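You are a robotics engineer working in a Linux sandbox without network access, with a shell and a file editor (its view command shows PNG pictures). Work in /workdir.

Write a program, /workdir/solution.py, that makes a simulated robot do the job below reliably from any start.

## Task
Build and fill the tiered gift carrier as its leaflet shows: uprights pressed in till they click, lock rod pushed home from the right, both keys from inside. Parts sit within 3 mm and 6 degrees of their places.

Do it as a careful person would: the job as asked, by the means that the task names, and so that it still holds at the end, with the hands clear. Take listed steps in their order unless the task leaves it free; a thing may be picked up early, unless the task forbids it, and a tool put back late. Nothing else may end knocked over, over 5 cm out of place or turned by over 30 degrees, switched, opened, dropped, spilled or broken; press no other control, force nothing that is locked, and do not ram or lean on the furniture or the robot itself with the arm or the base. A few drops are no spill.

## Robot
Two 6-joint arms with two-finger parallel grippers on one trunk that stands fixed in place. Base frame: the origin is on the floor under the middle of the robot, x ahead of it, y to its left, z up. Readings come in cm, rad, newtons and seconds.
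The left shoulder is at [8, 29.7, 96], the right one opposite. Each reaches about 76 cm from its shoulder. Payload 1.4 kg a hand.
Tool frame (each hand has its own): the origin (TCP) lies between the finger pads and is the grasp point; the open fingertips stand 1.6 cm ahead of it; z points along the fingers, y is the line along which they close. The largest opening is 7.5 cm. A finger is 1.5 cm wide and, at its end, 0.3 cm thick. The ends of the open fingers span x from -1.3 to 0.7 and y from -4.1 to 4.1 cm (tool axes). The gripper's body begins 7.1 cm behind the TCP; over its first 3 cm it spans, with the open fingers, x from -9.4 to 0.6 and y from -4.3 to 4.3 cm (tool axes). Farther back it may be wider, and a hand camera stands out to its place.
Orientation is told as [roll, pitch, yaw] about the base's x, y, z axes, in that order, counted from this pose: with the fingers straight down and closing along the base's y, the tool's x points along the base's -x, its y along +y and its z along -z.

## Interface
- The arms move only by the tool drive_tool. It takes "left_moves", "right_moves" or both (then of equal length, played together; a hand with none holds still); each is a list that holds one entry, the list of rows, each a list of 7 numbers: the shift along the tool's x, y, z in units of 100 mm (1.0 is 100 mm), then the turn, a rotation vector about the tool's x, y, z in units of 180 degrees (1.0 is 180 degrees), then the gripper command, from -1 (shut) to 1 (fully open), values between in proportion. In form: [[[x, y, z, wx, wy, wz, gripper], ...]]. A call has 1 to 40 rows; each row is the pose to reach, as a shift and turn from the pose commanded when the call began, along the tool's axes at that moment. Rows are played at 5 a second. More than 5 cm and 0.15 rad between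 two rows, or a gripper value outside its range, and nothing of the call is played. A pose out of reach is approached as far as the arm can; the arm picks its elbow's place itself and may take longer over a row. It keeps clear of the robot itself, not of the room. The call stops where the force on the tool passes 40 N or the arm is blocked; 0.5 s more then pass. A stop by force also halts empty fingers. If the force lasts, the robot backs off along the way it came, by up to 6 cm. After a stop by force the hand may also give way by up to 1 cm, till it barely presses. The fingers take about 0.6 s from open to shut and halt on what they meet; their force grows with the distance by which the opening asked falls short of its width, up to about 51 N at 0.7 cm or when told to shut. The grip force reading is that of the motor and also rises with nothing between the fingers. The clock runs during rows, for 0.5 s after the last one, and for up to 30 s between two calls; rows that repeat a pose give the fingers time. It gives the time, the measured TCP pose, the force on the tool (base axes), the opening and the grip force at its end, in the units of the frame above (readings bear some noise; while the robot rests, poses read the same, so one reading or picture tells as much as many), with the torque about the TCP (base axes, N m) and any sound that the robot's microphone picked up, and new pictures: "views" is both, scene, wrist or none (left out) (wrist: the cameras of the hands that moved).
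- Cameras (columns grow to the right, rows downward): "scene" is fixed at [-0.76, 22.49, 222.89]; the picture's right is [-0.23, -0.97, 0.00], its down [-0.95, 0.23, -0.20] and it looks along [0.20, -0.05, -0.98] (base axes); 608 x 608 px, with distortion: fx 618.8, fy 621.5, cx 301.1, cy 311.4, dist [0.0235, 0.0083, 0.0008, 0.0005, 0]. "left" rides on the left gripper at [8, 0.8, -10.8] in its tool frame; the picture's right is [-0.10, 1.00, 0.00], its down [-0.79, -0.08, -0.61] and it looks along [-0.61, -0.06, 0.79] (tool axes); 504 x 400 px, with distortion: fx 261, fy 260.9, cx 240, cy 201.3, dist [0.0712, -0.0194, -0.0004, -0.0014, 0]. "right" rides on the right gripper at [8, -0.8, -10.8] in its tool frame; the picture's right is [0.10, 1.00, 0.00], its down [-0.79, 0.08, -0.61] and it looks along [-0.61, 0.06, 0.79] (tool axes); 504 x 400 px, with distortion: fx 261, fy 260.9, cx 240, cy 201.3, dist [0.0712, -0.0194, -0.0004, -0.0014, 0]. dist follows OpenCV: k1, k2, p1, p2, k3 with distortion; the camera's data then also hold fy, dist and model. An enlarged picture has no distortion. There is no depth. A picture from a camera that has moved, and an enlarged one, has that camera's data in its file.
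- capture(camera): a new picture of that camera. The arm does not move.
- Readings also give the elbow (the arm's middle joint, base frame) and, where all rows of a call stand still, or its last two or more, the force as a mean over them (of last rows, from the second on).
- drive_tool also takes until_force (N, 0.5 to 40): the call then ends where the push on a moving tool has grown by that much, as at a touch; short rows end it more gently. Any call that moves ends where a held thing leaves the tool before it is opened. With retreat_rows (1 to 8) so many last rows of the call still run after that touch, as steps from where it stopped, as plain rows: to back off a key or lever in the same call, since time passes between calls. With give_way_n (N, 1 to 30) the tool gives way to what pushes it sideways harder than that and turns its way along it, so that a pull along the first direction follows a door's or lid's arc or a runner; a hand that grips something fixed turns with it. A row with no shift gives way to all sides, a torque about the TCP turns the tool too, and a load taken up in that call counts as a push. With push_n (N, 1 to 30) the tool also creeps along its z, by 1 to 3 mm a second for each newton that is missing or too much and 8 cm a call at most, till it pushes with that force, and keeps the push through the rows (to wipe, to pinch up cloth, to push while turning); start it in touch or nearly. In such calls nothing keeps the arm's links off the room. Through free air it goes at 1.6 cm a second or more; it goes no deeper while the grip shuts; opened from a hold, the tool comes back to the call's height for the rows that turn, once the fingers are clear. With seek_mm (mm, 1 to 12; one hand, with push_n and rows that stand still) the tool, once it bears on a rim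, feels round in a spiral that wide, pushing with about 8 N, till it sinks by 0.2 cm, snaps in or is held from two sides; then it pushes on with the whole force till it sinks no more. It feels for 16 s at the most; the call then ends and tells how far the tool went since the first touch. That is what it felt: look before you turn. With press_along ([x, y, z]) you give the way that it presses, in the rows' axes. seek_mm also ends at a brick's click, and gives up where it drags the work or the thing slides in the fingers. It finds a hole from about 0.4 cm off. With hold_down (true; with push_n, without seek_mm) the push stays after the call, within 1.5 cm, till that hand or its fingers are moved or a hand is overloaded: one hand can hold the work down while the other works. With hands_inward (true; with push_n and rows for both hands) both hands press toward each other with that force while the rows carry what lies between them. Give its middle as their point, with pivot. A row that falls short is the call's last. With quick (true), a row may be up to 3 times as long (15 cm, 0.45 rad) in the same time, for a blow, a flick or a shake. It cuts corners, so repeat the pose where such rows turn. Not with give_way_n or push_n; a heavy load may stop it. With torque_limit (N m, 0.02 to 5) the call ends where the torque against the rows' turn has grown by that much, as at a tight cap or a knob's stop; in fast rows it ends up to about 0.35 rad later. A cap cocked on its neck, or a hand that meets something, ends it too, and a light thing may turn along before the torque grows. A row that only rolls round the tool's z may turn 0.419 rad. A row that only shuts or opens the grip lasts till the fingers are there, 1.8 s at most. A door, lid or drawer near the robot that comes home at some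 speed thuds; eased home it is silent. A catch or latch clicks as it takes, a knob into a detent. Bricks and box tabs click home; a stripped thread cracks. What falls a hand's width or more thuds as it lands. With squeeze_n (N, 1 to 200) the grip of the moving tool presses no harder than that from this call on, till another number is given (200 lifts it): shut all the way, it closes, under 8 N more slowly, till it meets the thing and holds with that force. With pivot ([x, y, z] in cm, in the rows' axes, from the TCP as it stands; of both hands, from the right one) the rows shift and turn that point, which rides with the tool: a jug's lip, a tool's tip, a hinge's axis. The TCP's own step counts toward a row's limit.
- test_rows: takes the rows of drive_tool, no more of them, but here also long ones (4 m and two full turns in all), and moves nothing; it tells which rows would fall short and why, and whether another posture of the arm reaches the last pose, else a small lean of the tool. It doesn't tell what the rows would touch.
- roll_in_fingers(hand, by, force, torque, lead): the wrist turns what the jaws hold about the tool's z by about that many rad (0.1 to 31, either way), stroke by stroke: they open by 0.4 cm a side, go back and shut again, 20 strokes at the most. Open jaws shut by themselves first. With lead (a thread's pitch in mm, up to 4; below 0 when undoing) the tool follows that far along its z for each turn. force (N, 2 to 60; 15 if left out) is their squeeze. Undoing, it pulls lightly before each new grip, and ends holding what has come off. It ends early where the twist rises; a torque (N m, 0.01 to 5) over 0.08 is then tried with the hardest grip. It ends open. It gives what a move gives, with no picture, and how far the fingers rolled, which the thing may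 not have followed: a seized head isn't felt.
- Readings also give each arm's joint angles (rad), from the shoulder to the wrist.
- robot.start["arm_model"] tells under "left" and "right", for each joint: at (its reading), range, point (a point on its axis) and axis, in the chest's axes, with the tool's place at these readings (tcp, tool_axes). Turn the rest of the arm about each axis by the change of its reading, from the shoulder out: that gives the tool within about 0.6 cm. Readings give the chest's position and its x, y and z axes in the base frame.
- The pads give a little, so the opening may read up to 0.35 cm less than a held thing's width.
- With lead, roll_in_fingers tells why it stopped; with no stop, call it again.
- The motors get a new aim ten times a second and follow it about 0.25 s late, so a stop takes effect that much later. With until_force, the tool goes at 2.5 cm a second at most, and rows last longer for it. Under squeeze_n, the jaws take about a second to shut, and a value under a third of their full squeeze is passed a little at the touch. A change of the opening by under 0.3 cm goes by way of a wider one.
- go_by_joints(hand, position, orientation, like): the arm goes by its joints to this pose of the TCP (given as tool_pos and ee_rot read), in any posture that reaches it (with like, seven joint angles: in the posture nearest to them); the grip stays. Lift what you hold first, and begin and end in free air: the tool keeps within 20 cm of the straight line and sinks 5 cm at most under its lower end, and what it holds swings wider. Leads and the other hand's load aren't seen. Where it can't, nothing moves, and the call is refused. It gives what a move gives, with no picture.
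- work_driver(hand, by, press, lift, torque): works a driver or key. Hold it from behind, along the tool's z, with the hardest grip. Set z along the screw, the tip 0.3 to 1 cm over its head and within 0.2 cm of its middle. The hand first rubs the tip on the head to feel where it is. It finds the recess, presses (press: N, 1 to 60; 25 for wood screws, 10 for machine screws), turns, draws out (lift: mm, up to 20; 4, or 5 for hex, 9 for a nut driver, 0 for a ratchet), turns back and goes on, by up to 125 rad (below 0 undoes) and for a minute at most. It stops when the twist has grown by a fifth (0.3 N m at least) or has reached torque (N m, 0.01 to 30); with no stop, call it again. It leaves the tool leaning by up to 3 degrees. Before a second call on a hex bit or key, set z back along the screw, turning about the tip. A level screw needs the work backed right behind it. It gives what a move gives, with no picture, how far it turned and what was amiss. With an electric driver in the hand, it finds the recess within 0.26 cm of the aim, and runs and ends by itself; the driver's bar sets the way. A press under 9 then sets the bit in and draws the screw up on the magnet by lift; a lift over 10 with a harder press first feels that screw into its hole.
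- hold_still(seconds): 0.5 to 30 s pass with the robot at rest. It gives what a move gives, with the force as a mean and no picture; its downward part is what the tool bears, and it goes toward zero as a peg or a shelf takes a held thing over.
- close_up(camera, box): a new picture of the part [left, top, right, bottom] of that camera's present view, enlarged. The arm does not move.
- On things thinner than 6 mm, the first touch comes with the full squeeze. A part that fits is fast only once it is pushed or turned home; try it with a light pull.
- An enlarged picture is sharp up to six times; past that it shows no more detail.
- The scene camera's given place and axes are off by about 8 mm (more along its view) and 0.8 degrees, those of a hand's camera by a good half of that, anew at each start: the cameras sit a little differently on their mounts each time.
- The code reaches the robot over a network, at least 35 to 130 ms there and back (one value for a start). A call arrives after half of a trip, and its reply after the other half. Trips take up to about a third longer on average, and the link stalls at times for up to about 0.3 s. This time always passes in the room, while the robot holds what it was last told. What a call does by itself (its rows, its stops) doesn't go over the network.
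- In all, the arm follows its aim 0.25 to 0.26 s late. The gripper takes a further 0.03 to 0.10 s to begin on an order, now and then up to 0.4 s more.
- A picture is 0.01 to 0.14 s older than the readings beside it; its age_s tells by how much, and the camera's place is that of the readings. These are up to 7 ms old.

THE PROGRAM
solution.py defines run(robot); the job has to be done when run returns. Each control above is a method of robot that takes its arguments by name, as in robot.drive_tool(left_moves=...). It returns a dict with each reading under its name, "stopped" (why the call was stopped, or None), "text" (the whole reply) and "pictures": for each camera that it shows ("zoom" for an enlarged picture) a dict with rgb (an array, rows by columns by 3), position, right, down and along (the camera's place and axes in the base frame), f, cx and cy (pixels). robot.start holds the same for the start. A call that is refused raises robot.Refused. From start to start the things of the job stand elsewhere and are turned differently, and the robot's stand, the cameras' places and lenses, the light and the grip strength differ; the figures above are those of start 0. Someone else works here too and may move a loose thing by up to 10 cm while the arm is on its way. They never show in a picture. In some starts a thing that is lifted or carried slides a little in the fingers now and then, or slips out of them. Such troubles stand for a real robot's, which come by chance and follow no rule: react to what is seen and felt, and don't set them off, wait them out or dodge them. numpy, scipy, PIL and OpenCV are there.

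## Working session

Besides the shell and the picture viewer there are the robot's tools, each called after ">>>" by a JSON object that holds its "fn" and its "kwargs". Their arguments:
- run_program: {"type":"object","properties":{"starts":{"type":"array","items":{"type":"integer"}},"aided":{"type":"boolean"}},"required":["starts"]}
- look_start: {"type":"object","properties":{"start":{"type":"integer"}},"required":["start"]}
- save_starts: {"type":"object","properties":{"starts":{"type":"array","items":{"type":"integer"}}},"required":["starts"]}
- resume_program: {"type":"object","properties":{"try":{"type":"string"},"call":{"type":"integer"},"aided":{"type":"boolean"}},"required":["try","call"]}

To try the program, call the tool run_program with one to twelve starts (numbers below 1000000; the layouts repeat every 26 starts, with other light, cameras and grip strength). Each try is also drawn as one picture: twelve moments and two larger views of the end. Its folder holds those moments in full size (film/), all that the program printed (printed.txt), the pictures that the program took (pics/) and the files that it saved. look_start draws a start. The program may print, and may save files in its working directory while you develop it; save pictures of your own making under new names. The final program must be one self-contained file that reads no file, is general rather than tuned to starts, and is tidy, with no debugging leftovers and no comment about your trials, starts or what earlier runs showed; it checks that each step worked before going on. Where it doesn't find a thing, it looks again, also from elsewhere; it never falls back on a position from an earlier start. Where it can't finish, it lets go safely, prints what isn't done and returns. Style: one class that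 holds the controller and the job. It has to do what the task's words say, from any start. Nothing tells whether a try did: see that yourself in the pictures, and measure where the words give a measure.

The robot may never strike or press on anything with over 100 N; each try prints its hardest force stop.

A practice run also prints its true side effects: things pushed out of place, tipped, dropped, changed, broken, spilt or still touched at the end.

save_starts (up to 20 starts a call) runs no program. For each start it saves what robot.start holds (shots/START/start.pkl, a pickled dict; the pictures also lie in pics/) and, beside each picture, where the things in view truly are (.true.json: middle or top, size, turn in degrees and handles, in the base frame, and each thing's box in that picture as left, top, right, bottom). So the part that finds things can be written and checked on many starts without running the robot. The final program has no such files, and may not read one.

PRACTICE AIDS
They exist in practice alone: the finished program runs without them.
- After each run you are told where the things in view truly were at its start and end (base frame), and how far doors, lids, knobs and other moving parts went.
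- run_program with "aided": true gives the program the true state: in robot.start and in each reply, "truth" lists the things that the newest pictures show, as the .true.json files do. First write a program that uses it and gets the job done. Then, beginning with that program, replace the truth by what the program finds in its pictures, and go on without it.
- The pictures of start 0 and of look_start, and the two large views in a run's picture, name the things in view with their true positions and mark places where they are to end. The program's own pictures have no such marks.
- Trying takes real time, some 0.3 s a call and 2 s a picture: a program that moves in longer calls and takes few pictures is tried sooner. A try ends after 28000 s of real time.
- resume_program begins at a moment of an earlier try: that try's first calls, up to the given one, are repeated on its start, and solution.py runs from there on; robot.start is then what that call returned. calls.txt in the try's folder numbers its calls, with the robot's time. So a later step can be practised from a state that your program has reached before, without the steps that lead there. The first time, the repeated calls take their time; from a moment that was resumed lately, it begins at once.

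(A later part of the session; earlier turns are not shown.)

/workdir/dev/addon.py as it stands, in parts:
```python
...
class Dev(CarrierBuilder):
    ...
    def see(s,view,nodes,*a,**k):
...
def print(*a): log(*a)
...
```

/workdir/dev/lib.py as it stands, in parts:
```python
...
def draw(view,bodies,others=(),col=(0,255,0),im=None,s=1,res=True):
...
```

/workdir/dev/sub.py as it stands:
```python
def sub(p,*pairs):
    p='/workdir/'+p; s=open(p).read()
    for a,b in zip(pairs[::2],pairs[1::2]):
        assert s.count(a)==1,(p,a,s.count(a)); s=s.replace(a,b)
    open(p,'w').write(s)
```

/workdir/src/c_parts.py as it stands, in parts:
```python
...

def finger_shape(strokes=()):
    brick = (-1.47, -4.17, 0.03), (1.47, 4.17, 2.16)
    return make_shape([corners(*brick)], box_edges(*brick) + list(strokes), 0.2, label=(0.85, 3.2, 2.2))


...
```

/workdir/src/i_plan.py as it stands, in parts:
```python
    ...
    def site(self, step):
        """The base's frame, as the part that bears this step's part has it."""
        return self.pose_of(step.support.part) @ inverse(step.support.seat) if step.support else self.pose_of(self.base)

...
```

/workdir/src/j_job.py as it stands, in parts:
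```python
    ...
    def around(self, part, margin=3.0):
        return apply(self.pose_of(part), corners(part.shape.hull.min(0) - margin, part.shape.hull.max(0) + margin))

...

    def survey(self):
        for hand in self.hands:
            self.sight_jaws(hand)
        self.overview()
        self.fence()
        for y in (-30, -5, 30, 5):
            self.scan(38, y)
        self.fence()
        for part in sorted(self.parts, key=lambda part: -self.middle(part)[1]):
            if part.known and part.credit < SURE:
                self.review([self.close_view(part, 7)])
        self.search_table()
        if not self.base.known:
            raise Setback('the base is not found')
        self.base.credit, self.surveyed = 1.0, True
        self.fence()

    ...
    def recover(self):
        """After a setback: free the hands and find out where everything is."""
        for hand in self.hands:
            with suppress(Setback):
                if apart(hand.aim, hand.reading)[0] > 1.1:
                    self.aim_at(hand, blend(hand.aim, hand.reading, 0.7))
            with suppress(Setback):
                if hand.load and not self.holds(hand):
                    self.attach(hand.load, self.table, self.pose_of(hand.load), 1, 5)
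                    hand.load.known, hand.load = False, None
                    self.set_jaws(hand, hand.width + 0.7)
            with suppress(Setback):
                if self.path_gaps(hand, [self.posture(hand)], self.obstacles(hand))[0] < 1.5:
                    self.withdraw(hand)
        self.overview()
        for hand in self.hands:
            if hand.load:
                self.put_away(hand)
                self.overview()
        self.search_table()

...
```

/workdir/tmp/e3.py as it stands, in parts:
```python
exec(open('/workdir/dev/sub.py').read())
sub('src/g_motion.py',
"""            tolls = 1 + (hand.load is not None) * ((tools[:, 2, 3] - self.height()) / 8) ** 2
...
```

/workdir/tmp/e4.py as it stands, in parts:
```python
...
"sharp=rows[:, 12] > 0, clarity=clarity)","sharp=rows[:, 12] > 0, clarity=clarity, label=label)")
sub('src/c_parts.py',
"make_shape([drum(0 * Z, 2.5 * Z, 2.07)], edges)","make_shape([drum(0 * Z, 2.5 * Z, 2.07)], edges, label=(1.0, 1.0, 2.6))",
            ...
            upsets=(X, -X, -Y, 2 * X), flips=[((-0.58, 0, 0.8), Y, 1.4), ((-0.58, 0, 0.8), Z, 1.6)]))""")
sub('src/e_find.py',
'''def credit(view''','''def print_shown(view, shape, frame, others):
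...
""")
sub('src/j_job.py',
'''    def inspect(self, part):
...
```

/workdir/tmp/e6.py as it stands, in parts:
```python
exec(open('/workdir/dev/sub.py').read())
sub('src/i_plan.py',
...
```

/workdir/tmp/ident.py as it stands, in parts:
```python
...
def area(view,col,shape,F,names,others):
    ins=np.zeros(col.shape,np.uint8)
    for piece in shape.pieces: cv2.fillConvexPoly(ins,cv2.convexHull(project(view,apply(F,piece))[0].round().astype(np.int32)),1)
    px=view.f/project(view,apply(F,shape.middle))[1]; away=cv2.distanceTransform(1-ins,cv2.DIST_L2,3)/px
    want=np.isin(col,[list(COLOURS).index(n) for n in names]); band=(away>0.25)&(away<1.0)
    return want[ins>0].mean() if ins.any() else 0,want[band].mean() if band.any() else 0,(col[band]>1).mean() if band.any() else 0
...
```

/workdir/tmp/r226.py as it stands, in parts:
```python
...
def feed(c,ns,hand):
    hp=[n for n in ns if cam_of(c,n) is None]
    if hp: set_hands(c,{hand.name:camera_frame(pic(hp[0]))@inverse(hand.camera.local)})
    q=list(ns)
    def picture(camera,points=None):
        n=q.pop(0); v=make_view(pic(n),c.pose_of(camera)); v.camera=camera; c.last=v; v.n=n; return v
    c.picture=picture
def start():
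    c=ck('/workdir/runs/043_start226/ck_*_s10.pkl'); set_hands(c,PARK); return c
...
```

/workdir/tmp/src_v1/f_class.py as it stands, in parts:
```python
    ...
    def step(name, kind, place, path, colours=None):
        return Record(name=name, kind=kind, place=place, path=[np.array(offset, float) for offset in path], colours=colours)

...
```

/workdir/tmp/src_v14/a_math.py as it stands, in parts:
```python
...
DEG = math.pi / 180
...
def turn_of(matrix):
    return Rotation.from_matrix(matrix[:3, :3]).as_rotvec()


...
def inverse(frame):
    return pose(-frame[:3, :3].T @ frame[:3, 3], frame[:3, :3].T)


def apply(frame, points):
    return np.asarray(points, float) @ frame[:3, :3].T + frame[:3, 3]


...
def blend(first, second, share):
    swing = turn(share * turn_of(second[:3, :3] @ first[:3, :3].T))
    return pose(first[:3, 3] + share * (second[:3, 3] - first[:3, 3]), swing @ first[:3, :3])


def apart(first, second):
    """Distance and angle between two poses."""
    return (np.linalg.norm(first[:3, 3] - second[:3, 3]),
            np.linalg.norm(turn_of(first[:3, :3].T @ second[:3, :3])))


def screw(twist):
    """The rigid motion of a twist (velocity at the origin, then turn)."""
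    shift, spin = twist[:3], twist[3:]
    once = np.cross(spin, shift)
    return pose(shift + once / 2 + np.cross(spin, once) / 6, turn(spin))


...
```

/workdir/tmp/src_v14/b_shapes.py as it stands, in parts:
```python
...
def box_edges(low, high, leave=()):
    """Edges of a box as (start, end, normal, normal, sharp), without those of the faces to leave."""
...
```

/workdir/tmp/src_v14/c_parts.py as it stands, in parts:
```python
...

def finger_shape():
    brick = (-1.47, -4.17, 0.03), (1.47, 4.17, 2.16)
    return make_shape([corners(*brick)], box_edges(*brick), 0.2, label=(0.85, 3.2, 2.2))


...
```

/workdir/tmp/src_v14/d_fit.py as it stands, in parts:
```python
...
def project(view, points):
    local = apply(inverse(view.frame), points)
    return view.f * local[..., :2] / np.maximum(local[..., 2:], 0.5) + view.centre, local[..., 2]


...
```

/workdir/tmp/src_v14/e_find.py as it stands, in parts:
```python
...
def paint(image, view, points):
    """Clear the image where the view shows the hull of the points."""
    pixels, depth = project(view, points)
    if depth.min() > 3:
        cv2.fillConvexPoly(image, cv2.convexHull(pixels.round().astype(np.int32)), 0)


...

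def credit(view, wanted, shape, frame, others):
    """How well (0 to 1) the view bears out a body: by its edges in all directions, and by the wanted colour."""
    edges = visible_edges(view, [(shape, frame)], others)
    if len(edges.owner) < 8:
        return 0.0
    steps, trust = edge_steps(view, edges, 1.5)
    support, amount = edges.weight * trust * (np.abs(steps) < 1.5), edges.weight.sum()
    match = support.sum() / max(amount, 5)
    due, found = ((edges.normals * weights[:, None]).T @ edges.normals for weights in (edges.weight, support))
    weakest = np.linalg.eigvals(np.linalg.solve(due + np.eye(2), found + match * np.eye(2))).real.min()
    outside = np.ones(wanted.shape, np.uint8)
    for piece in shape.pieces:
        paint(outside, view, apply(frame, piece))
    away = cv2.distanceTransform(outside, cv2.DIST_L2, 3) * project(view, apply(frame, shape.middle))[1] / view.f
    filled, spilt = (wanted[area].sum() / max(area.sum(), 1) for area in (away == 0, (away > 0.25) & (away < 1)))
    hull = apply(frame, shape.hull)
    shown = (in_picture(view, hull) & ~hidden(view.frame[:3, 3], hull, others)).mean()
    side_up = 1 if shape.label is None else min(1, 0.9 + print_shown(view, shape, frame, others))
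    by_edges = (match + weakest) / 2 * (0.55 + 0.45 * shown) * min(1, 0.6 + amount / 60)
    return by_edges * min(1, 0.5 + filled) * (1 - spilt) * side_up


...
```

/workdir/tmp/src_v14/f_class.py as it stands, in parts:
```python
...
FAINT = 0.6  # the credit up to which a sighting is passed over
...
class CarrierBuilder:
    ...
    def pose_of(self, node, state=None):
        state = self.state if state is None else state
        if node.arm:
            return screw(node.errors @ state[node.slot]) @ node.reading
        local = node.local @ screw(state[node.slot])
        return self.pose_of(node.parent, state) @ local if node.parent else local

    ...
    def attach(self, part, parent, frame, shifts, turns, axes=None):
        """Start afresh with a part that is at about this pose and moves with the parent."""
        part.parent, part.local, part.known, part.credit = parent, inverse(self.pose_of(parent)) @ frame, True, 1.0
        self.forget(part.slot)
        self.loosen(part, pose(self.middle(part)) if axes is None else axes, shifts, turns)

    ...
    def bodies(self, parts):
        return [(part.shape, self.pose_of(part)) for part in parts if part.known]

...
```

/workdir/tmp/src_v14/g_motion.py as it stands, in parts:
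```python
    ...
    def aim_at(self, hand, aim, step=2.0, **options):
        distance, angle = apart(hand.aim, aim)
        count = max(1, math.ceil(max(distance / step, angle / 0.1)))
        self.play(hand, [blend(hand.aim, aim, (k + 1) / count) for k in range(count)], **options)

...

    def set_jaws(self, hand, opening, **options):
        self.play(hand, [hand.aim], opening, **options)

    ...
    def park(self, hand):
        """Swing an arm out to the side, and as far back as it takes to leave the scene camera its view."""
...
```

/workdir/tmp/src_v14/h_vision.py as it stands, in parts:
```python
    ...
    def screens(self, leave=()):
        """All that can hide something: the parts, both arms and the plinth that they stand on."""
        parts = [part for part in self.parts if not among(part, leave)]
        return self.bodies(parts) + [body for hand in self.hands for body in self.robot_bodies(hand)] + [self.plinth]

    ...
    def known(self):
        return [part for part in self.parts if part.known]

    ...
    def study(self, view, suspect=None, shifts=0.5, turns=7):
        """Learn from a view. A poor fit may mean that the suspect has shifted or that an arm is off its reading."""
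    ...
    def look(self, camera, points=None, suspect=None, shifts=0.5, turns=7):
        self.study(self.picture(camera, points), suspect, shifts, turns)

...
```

```bash
cd /workdir && cat dev/addon.py dev/replay.py dev/conf_full.py && cat runs/041_start226/printed.txt && sed -n 630,700p runs/041_start226/calls.txt | cut -c1-150
```

```text
# development add-on: logging, overlays, checkpoints (never part of the final program)
import glob,pickle,time,os,sys,traceback,json
np.set_printoptions(precision=2,suppress=True,linewidth=190)
_lib=open('/workdir/dev/lib.py').read().split('\n',2)[2]; exec(_lib); np.set_printoptions(precision=2,suppress=True,linewidth=190)
LOG=open('log.txt','a',buffering=1); T0=time.time()
RAW=open('raw.pkl','ab')
_print=print
def log(*a): _print(*a,file=LOG)
class Spy:
    def __init__(s,robot,n=0): s.r=robot; s.n=n; s.start=robot.start; s.Refused=robot.Refused; s.last=s.arm=robot.start; s.time=robot.start['time']
    def __getattr__(s,name):
        f=getattr(s.r,name)
        def call(**kw):
            s.n+=1; s.last=f(**kw); s.time=s.last.get('time',s.time)
            if 'left_tool_pos' in s.last: s.arm=s.last
            pickle.dump(dict(n=s.n,name=name,kw=kw,r={k:v for k,v in s.last.items() if k!='pictures'},cams={k:camera_frame(p) for k,p in (s.last.get('pictures') or {}).items()}),RAW); RAW.flush()
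            return s.last
        return call
def f3(v): return '['+' '.join('%.2f'%x for x in np.ravel(v))+']'
def rel(F): return f3(F[:3,3])+f3(turn_of(F)/DEG)
class Dev(CarrierBuilder):
    depth=0
    def say(s,*a): log('%4d %6.1f %4.0f '%(s.robot.n,s.robot.time,time.time()-T0)+'  '*s.depth+' '.join(map(str,a)))
    def play(s,hand,aims,opening=None,**o):
        r0=hand.reading; a0=hand.aim
        try: CarrierBuilder.play(s,hand,aims,opening,**o)
        finally: s.report(hand,aims,o,r0,a0)
    def report(s,hand,aims,o,r0,a0):
        R=s.robot.arm
        pickle.dump(dict(n=s.robot.n,name='aim',hand=hand.name,aim=hand.aim,a0=a0,r0=r0,reading=hand.reading,q=hand.angles,load=hand.load and hand.load.name,rows=len(aims)),RAW)
        extra=[l for l in R['text'].split('\n') if not l.startswith(('time','left','right','chest'))]
        s.say('mv',hand.name[0],len(aims),'cmd',f3(aims[-1][:3,3]-a0[:3,3]),'got',f3(hand.reading[:3,3]-r0[:3,3]),'lead',f3(hand.aim[:3,3]-hand.reading[:3,3]),'F',np.round(R[hand.name+'_contact_force'],1),'op %.2f/%.2f'%(hand.opening,hand.asked),','.join(o),' | '.join(extra)[:170],s.off(hand))
    def off(s,hand):
        a=getattr(s,'adv',None)
        if not a: return ''
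        tool,point=a; B=s.pose_of(s.base)[:3,:3].T
        return 'nose'+f3(B@(apply(s.pose_of(hand),point)-apply(tool,point)))+f3(B@turn_of(s.pose_of(hand)[:3,:3]@tool[:3,:3].T)/DEG)
    def see(s,view,nodes,*a,**k):
        if not nodes: return
        t=time.time(); before=[inverse(s.pose_of(view.camera))@s.pose_of(n) for n in nodes]
        CarrierBuilder.see(s,view,nodes,*a,**k)
        txt=' '.join('%s:%.2f/%d(%.1f)'%(getattr(n,'name','jaw'),n.match,n.amount,10*np.linalg.norm(apply(b,n.shape.middle)-apply(inverse(view.frame)@s.pose_of(n),n.shape.middle))) for n,b in zip(nodes,before) if n.amount)
        s.say('see',view.camera.name,'f%d'%view.f,'%.1fs'%(time.time()-t),txt)
        known=[p for p in s.parts if p.known and not any(p is n for n in nodes)]
        im=draw(view,s.bodies(list(nodes)+known),[b for h in s.hands for b in s.robot_bodies(h)] if hasattr(nodes[0],'name') else [])
        cv2.putText(im,'%d %s'%(s.robot.n,view.camera.name),(4,16),0,0.55,(0,255,255),2)
        cv2.imwrite('v%04d.jpg'%view.n,im)
    def picture(s,camera,points=None):
        before=[h.reading for h in s.hands]; view=CarrierBuilder.picture(s,camera,points); view.n=s.robot.n
        if camera.parent:
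            d=apart(camera.parent.reading@camera.local,camera_frame(s.robot.last['pictures']['zoom']))
            if d[0]>0.35: s.say('DRIFT %.2f %.2f'%(d[0],d[1]/DEG))
        if s.robot.last.get('truth'): s.truth=[t for t in getattr(s,'truth',[]) if t['name'] not in [u['name'] for u in s.robot.last['truth']]]+s.robot.last['truth']
        return view
    def reconsider(s,view,prior,w,good,f):
        r=CarrierBuilder.reconsider(s,view,prior,w,good,f)
        if r is not prior: s.say('RETHOUGHT','arm' if good<0.75 else w[0].name)
        return r
    def pin(s,hand,p,d,miss):
        s.say('PIN %.2f'%miss); CarrierBuilder.pin(s,hand,p,d,miss)
    def save(s,tag):
        s.note(s.robot.hold_still(seconds=0.5))
        robot=s.robot; s.robot=None; reply=getattr(s,'reply',None); s.reply=None
        pickle.dump(dict(d=s.__dict__,n=robot.n,start={k:v for k,v in robot.start.items()}),open('ck_%04d_%s.pkl'%(robot.n,tag),'wb')); s.robot=robot; s.reply=reply
        open('/workdir/dev/index.txt','a').write(json.dumps([robot.time,robot.arm['left_tool_pos'],robot.arm['right_tool_pos'],os.path.abspath('ck_%04d_%s.pkl'%(robot.n,tag))])+'\n')
def wrap(name):
    def method(s,*a,**k):
        args=[getattr(x,'name',None) or (getattr(x,'part',None) and x.part.name) or (f3(x[:3,3]) if getattr(x,'shape',0)==(4,4) else '') for x in a]
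        s.say('>'+name,*args); s.depth+=1
        if name=='advance': s.adv=(a[1],a[3] if len(a)>3 else (0,0,0))
        try: r=getattr(CarrierBuilder,name)(s,*a,**k)
        except Setback as e: s.say('SETBACK',e); raise
        finally:
            s.depth-=1
            if name=='advance': s.adv=None
        if name in('choose','foresight'): s.say('plan',r and (r.hand.name,'cost %.2f'%r.cost,'' if r.path else 'staged','w',r.grip.width,'z',f3(r.pick[:3,2])))
        elif r is not None and name not in QUIET: s.say('<'+name,r if not isinstance(r,float) else '%.2f'%r)
        if name in AFTER: AFTER[name](s,*a)
        return r
    setattr(Dev,name,method)
def after_line(s,hand,step,place,*a):
    part=hand.load; s.say('off',rel(inverse(place)@inverse(s.site(step))@s.pose_of(part)),'held',rel(inverse(s.pose_of(hand))@s.pose_of(part)))
def after_watch(s,hand,*a):
    part=hand.load; T=getattr(s,'truth',[]); b=[t for t in T if t['name']=='carrier base']; s.tb=b[0] if b else getattr(s,'tb',None)
    m=apply(s.pose_of(part),part.shape.middle); L=[np.array(t['centre']) for t in T if (from_truth(t) or [0])[0]==part.name]
    if not L or not s.tb: return
    B=s.pose_of(s.base); t=min(L,key=lambda l:np.linalg.norm(l-m)); e=(m-B[:3,3])-(t-np.r_[s.tb['centre'][:2],74])
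    J=s.rates_of(part)-s.rates_of(s.base); J=B[:3,:3].T@(J[:3]+np.cross(J[3:].T,m).T)
    s.say('ERR',part.name,f3(e@B[:3,:3]),'sd',f3(np.sqrt(np.diag(J@s.doubt@J.T))),'world',f3(m-t))
def after_do(s,step):
    s.say('DONE',step.name,getattr(s,'mis','[]'))
def misfit(s,step):
    o,t,a=CarrierBuilder.misfit(s,step); s.mis=f3(o)+'rise %.2f yaw %.1f'%(t,a/DEG); s.say('misfit',s.mis); return o,t,a
Dev.misfit=misfit
def guesses(s,part,view):
    r=CarrierBuilder.guesses(s,part,view); s.say('GUESS',part.name,view.camera.name,f3([g[0] for g in r])); return r
Dev.guesses=guesses
def print(*a): log(*a)
AFTER=dict(line_up=after_line,do=after_do,watch=after_watch); QUIET=('travel','park')
exec(open('/workdir/dev/conf.py').read())
for _n in WRAP:
    if hasattr(CarrierBuilder,_n): wrap(_n)
def run(robot):
    st=robot.start
    if st['time']>0:
        rows=[json.loads(l) for l in open('/workdir/dev/index.txt')]
        if globals().get('FRESH'):
            spy=Spy(robot); spy.start=pickle.load(open('/workdir/shots/%d/start.pkl'%FRESH,'rb')); c=Dev(spy); c.done=-1; c.note(st)
            for h in c.hands: h.aim=h.reading; c.set_jaws(h,7.5)
            globals()['STOP']=FRESH_STOP; return main(c)
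        path=[r[3] for r in rows if abs(r[0]-st['time'])<0.3 and np.abs(np.r_[r[1],r[2]]-np.r_[st['left_tool_pos'],st['right_tool_pos']]).max()<0.08][-1]
        ck=pickle.load(open(path,'rb')); c=Dev.__new__(Dev); c.__dict__=ck['d']; c.robot=Spy(robot,ck['n']); c.robot.start=ck['start']; c.depth=0
        refresh(c); c.note(st); log('resumed',path)
    else:
        c=Dev(Spy(robot)); c.done=-1
    try: main(c)
    except Exception: traceback.print_exc(file=LOG); _print(traceback.format_exc()[-150:])
def refresh(c):
    c.kinds,old,c.steps=all_kinds(),c.steps,leaflet()
    for p in c.parts: p.kind=c.kinds[p.name]; p.shape=p.kind.shape
    for k,(a,b) in enumerate(zip(c.steps,old)):
        if hasattr(b,'part'): a.part,a.seat,a.done=b.part,b.seat,b.done
        elif k<c.done:
            a.part=min((p for p in c.parts if p.name==a.kind),key=lambda p:apart(c.pose_of(p),c.pose_of(c.base)@a.place)[0]); a.done=True
            a.seat=min((a.place@t for t in a.part.kind.twins),key=lambda F:apart(c.pose_of(c.base)@F,c.pose_of(a.part))[1])
            c.attach(a.part,c.base,c.pose_of(c.base)@a.seat,0.05,0.3)
    c.__dict__.setdefault('surveyed',True)
    for p in c.parts: p.__dict__.setdefault('unsure',False)
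    f=CarrierBuilder(c.robot); c.links,c.palm,c.jaws,c.trunk,c.plinth=f.links,f.palm,f.jaws,f.trunk,f.plinth
    for k,v in f.__dict__.items(): c.__dict__.setdefault(k,v)
    for a,b in zip(c.hands+c.parts,f.hands+f.parts):
        for k,v in b.__dict__.items(): a.__dict__.setdefault(k,v)
# offline replay: Tape(run) is a robot that returns the recorded replies
exec(open('/workdir/dev/full.py').read())
class Tape:
    class Refused(Exception): pass
    def __init__(s,run):
        s.d=sorted(glob.glob('/workdir/runs/%s'%run) or glob.glob('/workdir/runs/%s*'%run))[0]; s.R=[e for e in raw(run) if e['name']!='aim']
        class U(pickle.Unpickler):
            def find_class(q,m,n): return globals().get(n) or super().find_class(m,n)
        s.start=U(open(sorted(glob.glob(s.d+'/ck_*'))[0],'rb')).load()['start']; s.n=0
        fs=sorted(glob.glob(s.d+'/pics/*zoom.json'),key=lambda f:int(os.path.basename(f).split('_')[0])); cl=[e for e in s.R if e['name']=='close_up']
        s.pics={e['n']:f for e,f in zip(cl,fs[-len(cl):])}; s.by={e['n']:e for e in s.R}
    def pic(s,n):
        f=s.pics[n]; p=json.load(open(f)); p['rgb']=cv2.imread(f[:-4]+'png')[...,::-1]; return p
    def view(s,c,n):
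        "notes the moves up to call n and gives its view"
        for k in range(s.n+1,n):
            if s.by[k]['name']!='close_up': c.note(s.by[k]['r'])
        s.n=n; name=s.by[n]['kw']['camera']; cam=c.scene if name=='scene' else [h.camera for h in c.hands if h.name==name][0]
        v=make_view(s.pic(n),c.pose_of(cam)); v.camera=cam; v.n=n; return v
    def shots(s): return [(n,s.by[n]['kw']['camera']) for n in s.pics]
    def truth(s,upto):
        out=[]
        for n in range(1,upto+1):
            for t in s.by[n]['r'].get('truth') or []:
                out=[o for o in out if o['name']!=t['name'] or np.linalg.norm(np.subtract(o['centre'],t['centre']))>1.5]+[t]
        return out
def errors(c,T):
    out=[]
    for p in c.known():
        m=apply(c.pose_of(p),p.shape.middle); L=[apply(F,p.shape.middle) for k,F in filter(None,map(from_truth,T)) if k==p.name]
        if L: out.append('%s%s'%(p.name[:3],np.round(min((m-l for l in L),key=np.linalg.norm),1)))
    return ' '.join(out)
def scores(c): return ' '.join('%s%.2f'%(p.name[:3],p.match) for p in c.known() if p.amount>6)
WRAP='survey overview scan take choose withdraw let_go set_down put_away advance snap_in line_up insert do park travel recover push_home confirm back_out search_table attempt finish watch examine reach_for drop_off nudge identify foresight'.split()
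STOP=16
def main(c):
    try:
        if c.done<0: c.survey(); c.done=0; c.save('survey')
        if c.done==0: c.bring_forward()
        while c.done<min(STOP,len(c.steps)):
            c.do(c.steps[c.done]); c.done+=1; c.save('s%d'%c.done)
    except Setback as e: _print('Stopped',e)
    c.finish()
    _print('done',c.done)
right upright: something has been moved
middle tea finger: it does not go in
middle tea finger: it has been moved
middle tea finger: it has been moved
middle tea finger: it is not found
middle tea finger: it is not found
middle tea finger: it is not found
middle tea finger: it is not found
middle tea finger: it is not found
middle tea finger: it is not found
middle tea finger: it is not found
middle tea finger: it is not found
middle tea finger: it is not found
Stopped: the middle tea finger could not be fitted
Not done: middle tea finger, lid, lock rod, handle bar, left key, right key
630 1110.1 s close_up
631 1111.6 s close_up
632 1113.7 s drive_tool
633 1114.9 s drive_tool
634 1115.0 s close_up
635 1116.5 s close_up
636 1118.4 s drive_tool
637 1119.9 s drive_tool
638 1121.4 s drive_tool
639 1127.4 s drive_tool
640 1132.0 s drive_tool
641 1136.0 s drive_tool
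642 1136.1 s close_up
643 1137.1 s close_up
644 1137.5 s close_up
645 1137.6 s close_up
646 1137.7 s close_up
647 1142.0 s drive_tool
648 1147.9 s drive_tool
649 1152.5 s drive_tool
650 1155.5 s drive_tool
651 1155.6 s close_up
652 1156.4 s close_up
653 1158.7 s drive_tool
654 1158.8 s close_up
655 1162.6 s drive_tool
656 1168.2 s drive_tool
657 1172.8 s drive_tool
658 1175.9 s drive_tool
659 1176.0 s close_up
660 1176.3 s close_up
661 1176.7 s close_up
662 1176.8 s close_up
663 1176.9 s close_up
664 1183.2 s drive_tool
665 1187.8 s drive_tool
666 1190.4 s drive_tool
667 1190.5 s close_up
668 1191.4 s close_up
669 1199.4 s drive_tool
670 1204.0 s drive_tool
671 1206.8 s drive_tool
672 1206.9 s close_up
673 1207.2 s close_up
674 1207.6 s close_up
675 1207.7 s close_up
676 1207.8 s close_up
677 1217.4 s drive_tool
678 1222.3 s drive_tool
679 1227.0 s drive_tool
680 1229.4 s drive_tool
681 1229.5 s close_up
682 1235.2 s drive_tool
683 1235.3 s close_up
684 1242.7 s drive_tool
685 1242.8 s close_up
686 1247.8 s drive_tool
687 1247.9 s close_up
688 1256.6 s drive_tool
689 1261.2 s drive_tool
690 1262.4 s drive_tool
691 1263.4 s drive_tool
692 1268.4 s drive_tool
693 1273.0 s drive_tool
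694 1275.4 s drive_tool
695 1275.7 s close_up
696 1279.9 s drive_tool
697 1280.0 s close_up
698 1287.8 s drive_tool
699 1292.4 s drive_tool
700 1295.2 s drive_tool
```

```bash
cd /workdir && cp dev/conf_full.py dev/conf.py && cat tmp/pv.py && python3 tmp/pv.py 041_start226 420 642 651 654 659 667 672
```

```text
# pv.py run height call... : montage of a final run's own pictures by call number
import sys,glob,os,cv2,numpy as np
d=glob.glob('/workdir/runs/%s'%sys.argv[1])[0]; H=int(sys.argv[2])
C=[int(l.split()[0]) for l in open(d+'/calls.txt') if 'close_up' in l]
F=sorted(glob.glob(d+'/pics/*zoom.png'),key=lambda f:int(os.path.basename(f).split('_')[0]))[-len(C):]
ims=[]
for n in map(int,sys.argv[3:]):
    im=cv2.imread(F[C.index(n)]); im=cv2.resize(im,(int(im.shape[1]*H/im.shape[0]),H),interpolation=cv2.INTER_AREA); cv2.putText(im,str(n),(4,16),0,0.6,(0,255,255),2); ims.append(im)
rows=[];row=[]
for im in ims:
    if sum(i.shape[1] for i in row)+im.shape[1]>1500: rows.append(row); row=[]
    row.append(im)
rows.append(row); rows=[np.hstack(r) for r in rows]; W=max(r.shape[1] for r in rows)
cv2.imwrite('/workdir/tmp/a.jpg',np.vstack([np.pad(r,((0,0),(0,W-r.shape[1]),(0,0))) for r in rows]))
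```

View /workdir/tmp/a.jpg

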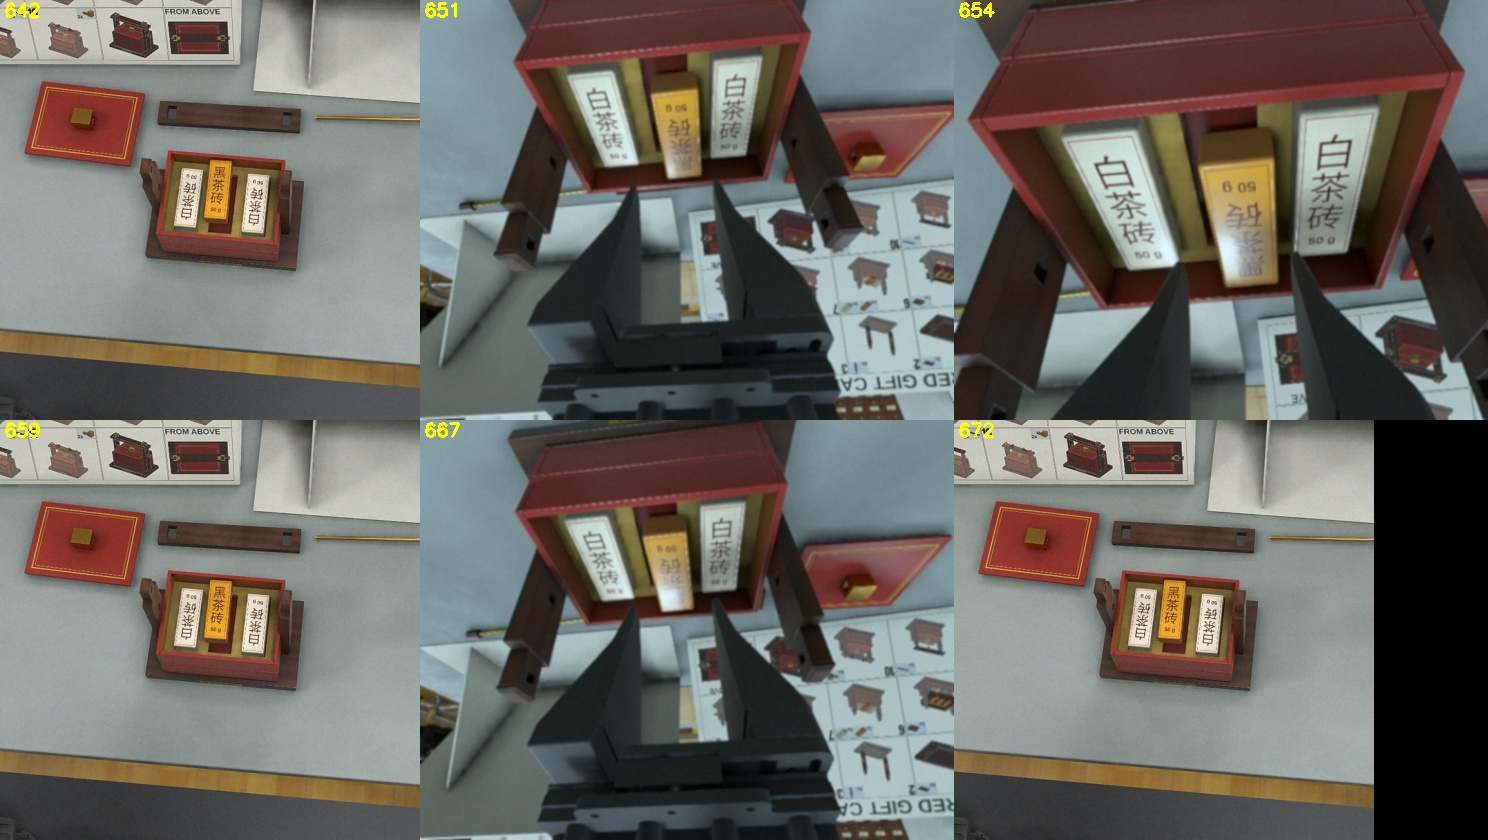

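```bash
cd /workdir && cp -r src tmp/src_v15 && python3 - <<'E'
exec(open('dev/sub.py').read())
sub('src/c_parts.py','def finger_shape(strokes=()):','def finger_shape():','box_edges(*brick) + list(strokes)','box_edges(*brick)')
sub('src/g_motion.py','''    def set_jaws(self''','''    def ease(self, hand):
        """Take back most of a command that presses on something."""
        if apart(hand.aim, hand.reading)[0] > 1.1:
            self.aim_at(hand, blend(hand.aim, hand.reading, 0.7))

    def set_jaws(self''')
sub('src/j_job.py','''                if apart(hand.aim, hand.reading)[0] > 1.1:
                    self.aim_at(hand, blend(hand.aim, hand.reading, 0.7))
''','''                self.ease(hand)
''',
'''    def survey(self):''','''    def search_carrier(self, step, part):
        """Look for a lost part around its place, where it may lie askew or on a rim."""
        place = self.site(step) @ step.place
        self.attach(part, self.base, place, 0, 0)
        part.known = False
        for hand in self.hands:
            self.park(hand)
        self.study(above := self.picture(self.scene, self.around(part, 6)))
        self.study(close := self.close_view(part, 5))
        estimate, others, views = (self.state, self.doubt), self.screens([part]), (above, close)

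        def attempt(frame):
            self.state, self.doubt = estimate[0].copy(), estimate[1].copy()
            self.attach(part, self.base, frame, (0.5, 0.5, 0.3), 5)
            for view in views:
                self.see(view, [part], 0.3)
            frame = self.pose_of(part)
            return np.mean([by_edges(view, part.shape, frame, others) for view in views]), frame

        offsets = self.random.normal((0, 0, 0.5, 0, 0, 0), (0.9, 0.9, 0.2, 0.05, 0.05, 0.1), (12, 6))
        worth, frame = max((attempt(place @ screw(offset)) for offset in offsets), key=lambda entry: entry[0])
        attempt(frame)
        part.known = worth > FAINT

    def survey(self):''')
sub('src/e_find.py','''def credit(view, wanted, shape, frame, others):
    """How well (0 to 1) the view bears out a body: by its edges in all directions, and by the wanted colour."""
''','''def by_edges(view, shape, frame, others):
    """How well (0 to 1) the view bears out a body by its edges in all directions, and by its label."""
''','''    outside = np.ones(wanted.shape, np.uint8)
    for piece in shape.pieces:
        paint(outside, view, apply(frame, piece))
    away = cv2.distanceTransform(outside, cv2.DIST_L2, 3) * project(view, apply(frame, shape.middle))[1] / view.f
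    filled, spilt = (wanted[area].sum() / max(area.sum(), 1) for area in (away == 0, (away > 0.25) & (away < 1)))
''','','''    by_edges = (match + weakest) / 2 * (0.55 + 0.45 * shown) * min(1, 0.6 + amount / 60)
    return by_edges * min(1, 0.5 + filled) * (1 - spilt) * side_up
''','''    return (match + weakest) / 2 * (0.55 + 0.45 * shown) * min(1, 0.6 + amount / 60) * side_up


def credit(view, wanted, shape, frame, others):
    """How well (0 to 1) the view bears out a body, by its edges and by the wanted colour."""
    outside = np.ones(wanted.shape, np.uint8)
    for piece in shape.pieces:
        paint(outside, view, apply(frame, piece))
    away = cv2.distanceTransform(outside, cv2.DIST_L2, 3) * project(view, apply(frame, shape.middle))[1] / view.f
    filled, spilt = (wanted[area].sum() / max(area.sum(), 1) for area in (away == 0, (away > 0.25) & (away < 1)))
    return by_edges(view, shape, frame, others) * min(1, 0.5 + filled) * (1 - spilt)
''')
E
./mk.sh; cat dev/full.py
cat > tmp/s226.py <<'E'
exec(open('/workdir/tmp/r226.py').read().split("if __name__")[0])
import time
for sc,hn in ((659,667),(672,651),(642,654)):
    c=start(); h=c.hands[1]; st=c.steps[10]; p=[q for q in c.parts if q.name=='finger' and 'orange' in q.colours][0]; p.known=False
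    for n in (642,643): feed(c,[n],h); c.look(c.scene,None,c.base,(4,4,0),(0,0,12))
    c.park=lambda hand:None
    def close_view(part,m):
        feed(c,[hn],h); return c.picture(h.camera)
    c.close_view=close_view; feed(c,[sc],h)
    old=by_edges; out=[]
    def by_edges(v,s,f,o):
        r=old(v,s,f,o); out.append((r,f,v)); return r
    t=time.time(); c.search_carrier(st,p); by_edges=old
    P=inverse(c.site(st)@st.place)
    for a,b in zip(out[::2],out[1::2]): print('%.2f %.2f'%(a[0],b[0]),(P@a[1])[:3,3].round(2),(turn_of(P@a[1])/DEG).round(1))
    F=P@c.pose_of(p); print('=>',p.known,F[:3,3].round(2),(turn_of(F)/DEG).round(1),'%.0fs'%(time.time()-t))
    for v in (out[0][2],out[1][2]): cv2.imwrite('/workdir/runs/041_start226/v%04d.jpg'%v.n,draw(v,c.bodies(c.known()),[]))
E
OMP_NUM_THREADS=1 python3 tmp/s226.py
```

```text
2289 solution.py
exec(open('/workdir/dev/lib.py').read())
exec(compile(''.join(open(f).read() for f in sorted(glob.glob('/workdir/src/[f-z]_*.py'))),'class','exec'))
import json
def ck(pat):
    class U(pickle.Unpickler):
        def find_class(s,m,n): return globals().get(n) or super().find_class(m,n)
    d=U(open(sorted(glob.glob(pat))[-1],'rb')).load(); c=CarrierBuilder.__new__(CarrierBuilder); c.__dict__=d['d']; c.robot=Record(start=d['start'])
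    c.kinds,old,c.steps=all_kinds(),c.steps,leaflet()
    for a,b in zip(c.steps,old):
        if hasattr(b,'part'): a.part,a.seat,a.done=b.part,b.seat,b.done
    for p in c.parts: p.kind=c.kinds[p.name]; p.shape=p.kind.shape
    f=CarrierBuilder(c.robot); c.links,c.palm,c.jaws,c.trunk=f.links,f.palm,f.jaws,f.trunk
    for k,v in f.__dict__.items(): c.__dict__.setdefault(k,v)
    for a,b in zip(c.hands+c.parts,f.hands+f.parts):
        for k,v in b.__dict__.items(): a.__dict__.setdefault(k,1.0 if k=='credit' else v)
    if c.area is None: c.fence()
    return c
def shot(c,run,n):
    "the view of call n of a run, with the readings of then"
    R=raw(run); e=[e for e in R if e['n']==n and e['name']=='close_up'][0]; c.note([x['r'] for x in R if x['n']<n and x['name']=='drive_tool'][-1])
    k=[x['n'] for x in R if x['name']=='close_up'].index(n); d=glob.glob('/workdir/runs/%s*'%run)[0]
    f=sorted(glob.glob(d+'/pics/*zoom.json'),key=lambda f:int(os.path.basename(f).split('_')[0]))[-len([x for x in R if x['name']=='close_up']):][k]
    p=json.load(open(f)); p['rgb']=cv2.imread(f[:-4]+'png')[...,::-1]; cam=c.scene if e['kw']['camera']=='scene' else [h.camera for h in c.hands if h.name==e['kw']['camera']][0]
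    v=make_view(p,c.pose_of(cam)); v.camera=cam; return v
def wire(view,bodies,im=None,col=(0,255,255)):
    if im is None: im=(255*(view.rgb[...,::-1]/255.)**0.7).astype(np.uint8).copy()
    for shape,F in bodies:
        for piece in shape.pieces:
            u,dp=project(view,apply(F,piece))
            if dp.min()>2: cv2.polylines(im,[cv2.convexHull(u.round().astype(np.int32))],True,col,1,cv2.LINE_AA)
    return imTraceback (most recent call last):
  File "/workdir/tmp/s226.py", line 13, in <module>
    t=time.time(); c.search_carrier(st,p); by_edges=old
                   ~~~~~~~~~~~~~~~~^^^^^^
  File "class", line 883, in search_carrier
  File "class", line 144, in attach
  File "class", line 125, in loosen
ValueError: matmul: Input operand 1 has a mismatch in its core dimension 0, with gufunc signature (n?,k),(k,m?)->(n?,m?) (size 0 is different from 6)
```

```bash
cd /workdir && grep -n "def freedom" -A8 src/*.py; sed -i 's/self.attach(part, self.base, place, 0, 0)/self.attach(part, self.base, place, 0.5, 5)/' src/j_job.py; OMP_NUM_THREADS=1 python3 tmp/s226.py
```

```text
src/a_math.py:78:def freedom(frame, shifts, turns):
src/a_math.py-79-    """Twists (columns) of one standard deviation along and about the axes of a frame."""
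src/a_math.py-80-    axes, pivot = frame[:3, :3].T, frame[:3, 3]
src/a_math.py-81-    columns = [np.r_[axis * size, 0, 0, 0] for axis, size in zip(axes, np.broadcast_to(shifts, 3)) if size]
src/a_math.py-82-    columns += [np.r_[np.cross(pivot, axis), axis] * size * DEG
src/a_math.py-83-                for axis, size in zip(axes, np.broadcast_to(turns, 3)) if size]
src/a_math.py-84-    return np.array(columns).T
src/a_math.py-85-
src/a_math.py-86-
--
src/j_job.py:424:    def freedoms(self, step):
src/j_job.py-425-        """The ways in which a part may miss its place: a frame, and shifts along and turns about its axes."""
src/j_job.py-426-        shape = step.part.shape
src/j_job.py-427-        frame = self.site(step) @ step.place @ pose(shape.middle)
src/j_job.py-428-        if step.part.kind.pushes:
src/j_job.py-429-            return frame, (0.3, 0.03, 0.01), (0, 0, 3 * (step.kind == 'key'))
src/j_job.py-430-        return frame, 0.3, np.array([20, 20, 20 * (step.kind != 'tin')]) / shape.radius
src/j_job.py-431-
src/j_job.py-432-    def examine(self, hand, step):
0.63 0.50 [-0.62  1.2   0.97] [1.1 0.  1.9]
0.33 0.43 [-0.35  0.47  0.38] [-3.6  4.6  6.9]
0.24 0.43 [ 0.15 -1.28  0.61] [-12.9  -6.5   6.5]
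0.37 0.40 [-0.96  1.6   0.86] [-8.8  3.6  6.5]
0.58 0.49 [-0.33  1.28  0.83] [ 0.9 -2.2 -1.9]
0.61 0.43 [-0.45  1.23  0.83] [ 1.  -3.4 -0.3]
0.54 0.45 [-0.39  1.11  0.71] [-1.8 -6.7  1.2]
0.17 0.48 [2.07 0.39 1.22] [-4.9  0.1  6.7]
0.33 0.27 [-0.09 -0.41  0.34] [ 3.  -1.4  4.1]
0.57 0.49 [-0.81  1.23  0.89] [1.1 4.  2.2]
0.37 0.50 [-0.76  0.62  0.69] [-11.3  -0.    6. ]
0.45 0.77 [-0.88  1.09  0.97] [-1.   0.3  8.3]
0.61 0.73 [-1.07  1.08  1.12] [-0.   3.7  8.5]
=> True [-1.07  1.08  1.12] [-0.   3.7  8.5] 4s
0.29 0.41 [ 0.13 -1.87  0.81] [-20.1   5.5   3. ]
0.50 0.33 [0.18 0.41 0.31] [-4.5  3.2  0.4]
0.33 0.47 [-0.2   1.06  0.5 ] [-3.9 -6.1 -0.4]
0.51 0.35 [ 0.15 -0.09  0.5 ] [-3.   4.2  0. ]
0.42 0.41 [-0.14  0.99  0.73] [-3.  -1.4 -5.6]
0.25 0.41 [ 0.32 -1.67  0.64] [-17.5   0.1   3.2]
0.51 0.24 [ 0.36 -0.23  0.29] [ 6.9 -1.7 -0.4]
0.38 0.36 [ 4.15 -0.44  0.98] [-2.6  3.2  6. ]
0.28 0.30 [ 0.5  -1.38  0.54] [-13.7  -4.5   1.9]
0.53 0.47 [-0.64  1.24  0.91] [1.5 4.2 2.4]
0.49 0.36 [0.27 0.72 0.7 ] [2.3 1.4 0.2]
0.50 0.50 [-0.48  1.21  0.97] [ 1.3 -2.7  1.6]
0.61 0.48 [-0.63  1.22  0.94] [1.2 4.  2.5]
=> False [-0.63  1.22  0.94] [1.2 4.  2.5] 4s
0.51 0.14 [ 0.29 -0.64  0.71] [2.1 1.5 0.1]
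0.43 0.30 [-0.39  1.03  0.52] [-4.   1.7 -3.1]
0.19 0.40 [1.61 0.95 0.2 ] [ 5.4  1.9 10.3]
0.37 0.40 [-0.53 -0.27  0.57] [-5.9 11.7  7.6]
0.38 0.26 [ 1.56 -0.11  0.69] [-3.5 -1.7  3.2]
0.36 0.26 [ 0.27 -1.51  0.3 ] [-14.8  -0.    4.1]
0.15 0.29 [ 0.15 -1.37  0.23] [-15.4   3.6   4.1]
0.33 0.36 [1.58 1.17 0.13] [1.5 4.7 9.5]
0.49 0.15 [ 0.54 -0.47  0.32] [ 2.7 -4.6 -0.8]
0.54 0.33 [-0.6   1.24  0.9 ] [1.3 4.2 2. ]
0.35 0.34 [-0.52  0.51  0.4 ] [-2.2  8.1  9.2]
0.24 0.36 [-0.29 -0.75  1.01] [3.1 4.4 9.8]
0.55 0.35 [-0.64  1.22  0.92] [1.2 4.4 2.5]
=> False [-0.64  1.22  0.92] [1.2 4.4 2.5] 3s
```

```bash
cd /workdir && cat tmp/v.py | head -20; python3 tmp/v.py 480 041_start226:659 041_start226:667 041_start226:672 041_start226:651 041_start226:654
```

```text
# v.py out.jpg height run:n[r] ... : montage of overlays (r = raw picture)
exec(open('/workdir/dev/replay.py').read()); import sys
h=int(sys.argv[1]); ims=[]; tapes={}
for a in sys.argv[2:]:
    run,n=a.split(':')
    if n.endswith('r'):
        t=tapes.setdefault(run,None) or Tape(run); tapes[run]=t; im=(255*(t.pic(int(n[:-1]))['rgb'][...,::-1]/255.)**0.7).astype(np.uint8)
    else: im=cv2.imread('/workdir/runs/%s/v%04d.jpg'%(run,int(n)))
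    ims.append(cv2.resize(im,(int(im.shape[1]*h/im.shape[0]),h),interpolation=cv2.INTER_CUBIC))
rows=[np.hstack(ims[k:k+3]) for k in range(0,len(ims),3)]; W=max(r.shape[1] for r in rows)
cv2.imwrite('/workdir/tmp/a.jpg',np.vstack([np.pad(r,((0,0),(0,W-r.shape[1]),(0,0))) for r in rows]))
```

View /workdir/tmp/a.jpg

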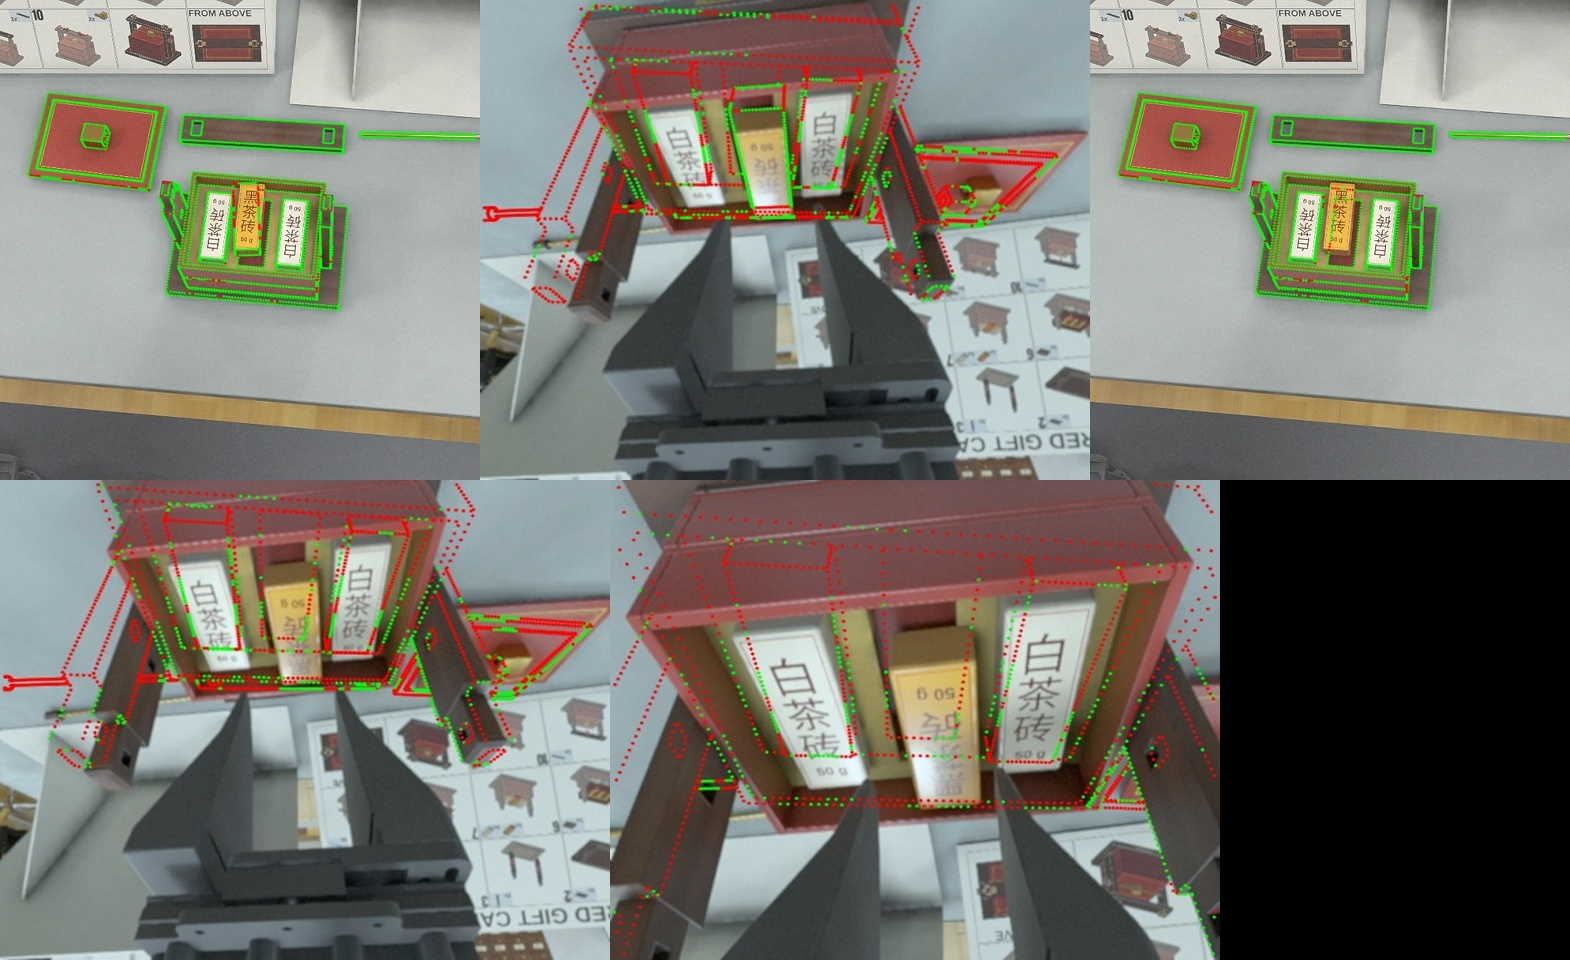

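```bash
cd /workdir && sed -i 's/c=start(); h=c.hands\[1\]/c=start(); h=c.hands[0]/' tmp/s226.py && OMP_NUM_THREADS=1 python3 tmp/s226.py; python3 tmp/v.py 480 041_start226:659 041_start226:667 041_start226:672 041_start226:651 041_start226:654
```

```text
0.67 0.96 [-0.61  1.23  0.92] [ 1.5 -0.2  1.5]
0.59 0.24 [ 0.25 -0.6   0.03] [-1.1  0.9  0.1]
0.54 0.32 [1.47 0.8  0.11] [ 0.1  3.2 -0. ]
0.41 0.28 [-0.06  0.02 -0.28] [-6.1  6.2  0.6]
0.56 0.23 [ 0.38 -0.54  0.36] [ 2.1 -1.2 -0.2]
0.67 0.96 [-0.58  1.23  0.9 ] [ 1.5 -0.7  1.4]
0.62 0.92 [-0.56  1.26  0.87] [ 1.7 -1.9  1.1]
0.70 0.55 [ 4.51  0.81 -0.15] [-6.   0.9  0.5]
0.56 0.22 [ 0.38 -0.51  0.33] [ 2.2 -1.4 -0.3]
0.58 0.72 [-0.72  1.28  0.85] [1.8 3.5 2.9]
0.55 0.16 [0.28 0.56 0.61] [-0.7  1.6  0.2]
0.69 0.97 [-0.59  1.23  0.92] [ 1.5 -1.1  1.6]
0.68 0.97 [-0.6   1.24  0.91] [ 1.6 -0.8  1.6]
=> True [-0.6   1.24  0.91] [ 1.6 -0.8  1.6] 3s
0.34 0.38 [-0.41 -0.26 -0.06] [ 3.6 13.3  1. ]
0.43 0.86 [-0.6   1.26  0.82] [1.3 0.7 1.2]
0.41 0.30 [ 1.73  0.43 -0.02] [-7.3  0.9  4.5]
0.42 0.36 [-0.23  0.06 -0.06] [-3.6  9.5  1.5]
0.50 0.17 [ 0.46 -0.61  0.53] [ 1.4 -2.9 -0.1]
0.34 0.47 [-0.22 -0.13 -0.22] [5.1 8.3 0.3]
0.58 0.51 [-0.13 -0.23 -0.54] [1.9 5.7 0.9]
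0.77 0.70 [ 4.59 -0.06  0.1 ] [ 1.2 -0.9  0.1]
0.38 0.48 [1.52 0.18 0.03] [-2.4  1.8 -0. ]
0.52 0.68 [-0.71  1.3   0.78] [1.7 4.6 2.9]
0.54 0.24 [-0.16  0.36  0.22] [-5.7  9.1  1.9]
0.53 0.92 [-0.58  1.25  0.84] [ 1.4 -0.7  1.7]
0.77 0.73 [ 4.64 -0.02  0.05] [ 1.4 -1.8  0.1]
=> True [ 4.64 -0.02  0.05] [ 1.4 -1.8  0.1] 3s
0.25 0.38 [-0.3  -0.49 -0.47] [-1.6 10.1  0.2]
0.42 0.30 [-0.59  1.88  0.31] [-6.2  3.7 -0.2]
0.23 0.23 [1.47 1.01 0.56] [8.9 1.5 9.3]
0.56 0.35 [0.27 1.21 0.81] [0.3 1.5 0.4]
0.50 0.23 [ 0.37 -0.38  0.22] [ 4.1 -1.3 -0.4]
0.27 0.38 [-0.19 -0.5  -0.59] [-2.2  7.1 -0.2]
0.59 0.36 [-0.05 -0.09 -0.67] [3.9 3.6 0.6]
0.70 0.60 [ 4.51  0.07 -0.01] [-2.  1.  0.]
0.50 0.92 [-0.62  1.15  0.86] [0.1 1.  1.3]
0.52 0.62 [-0.69  1.26  0.77] [0.7 3.2 3.3]
0.29 0.32 [-0.52  1.21  0.22] [ 7.1 15.7  1.8]
0.49 0.24 [ 0.31 -0.39  0.24] [ 4.  -0.5  0.2]
0.41 0.68 [-0.66  1.25  0.78] [0.7 0.5 1.4]
=> True [-0.66  1.25  0.78] [0.7 0.5 1.4] 3s
```

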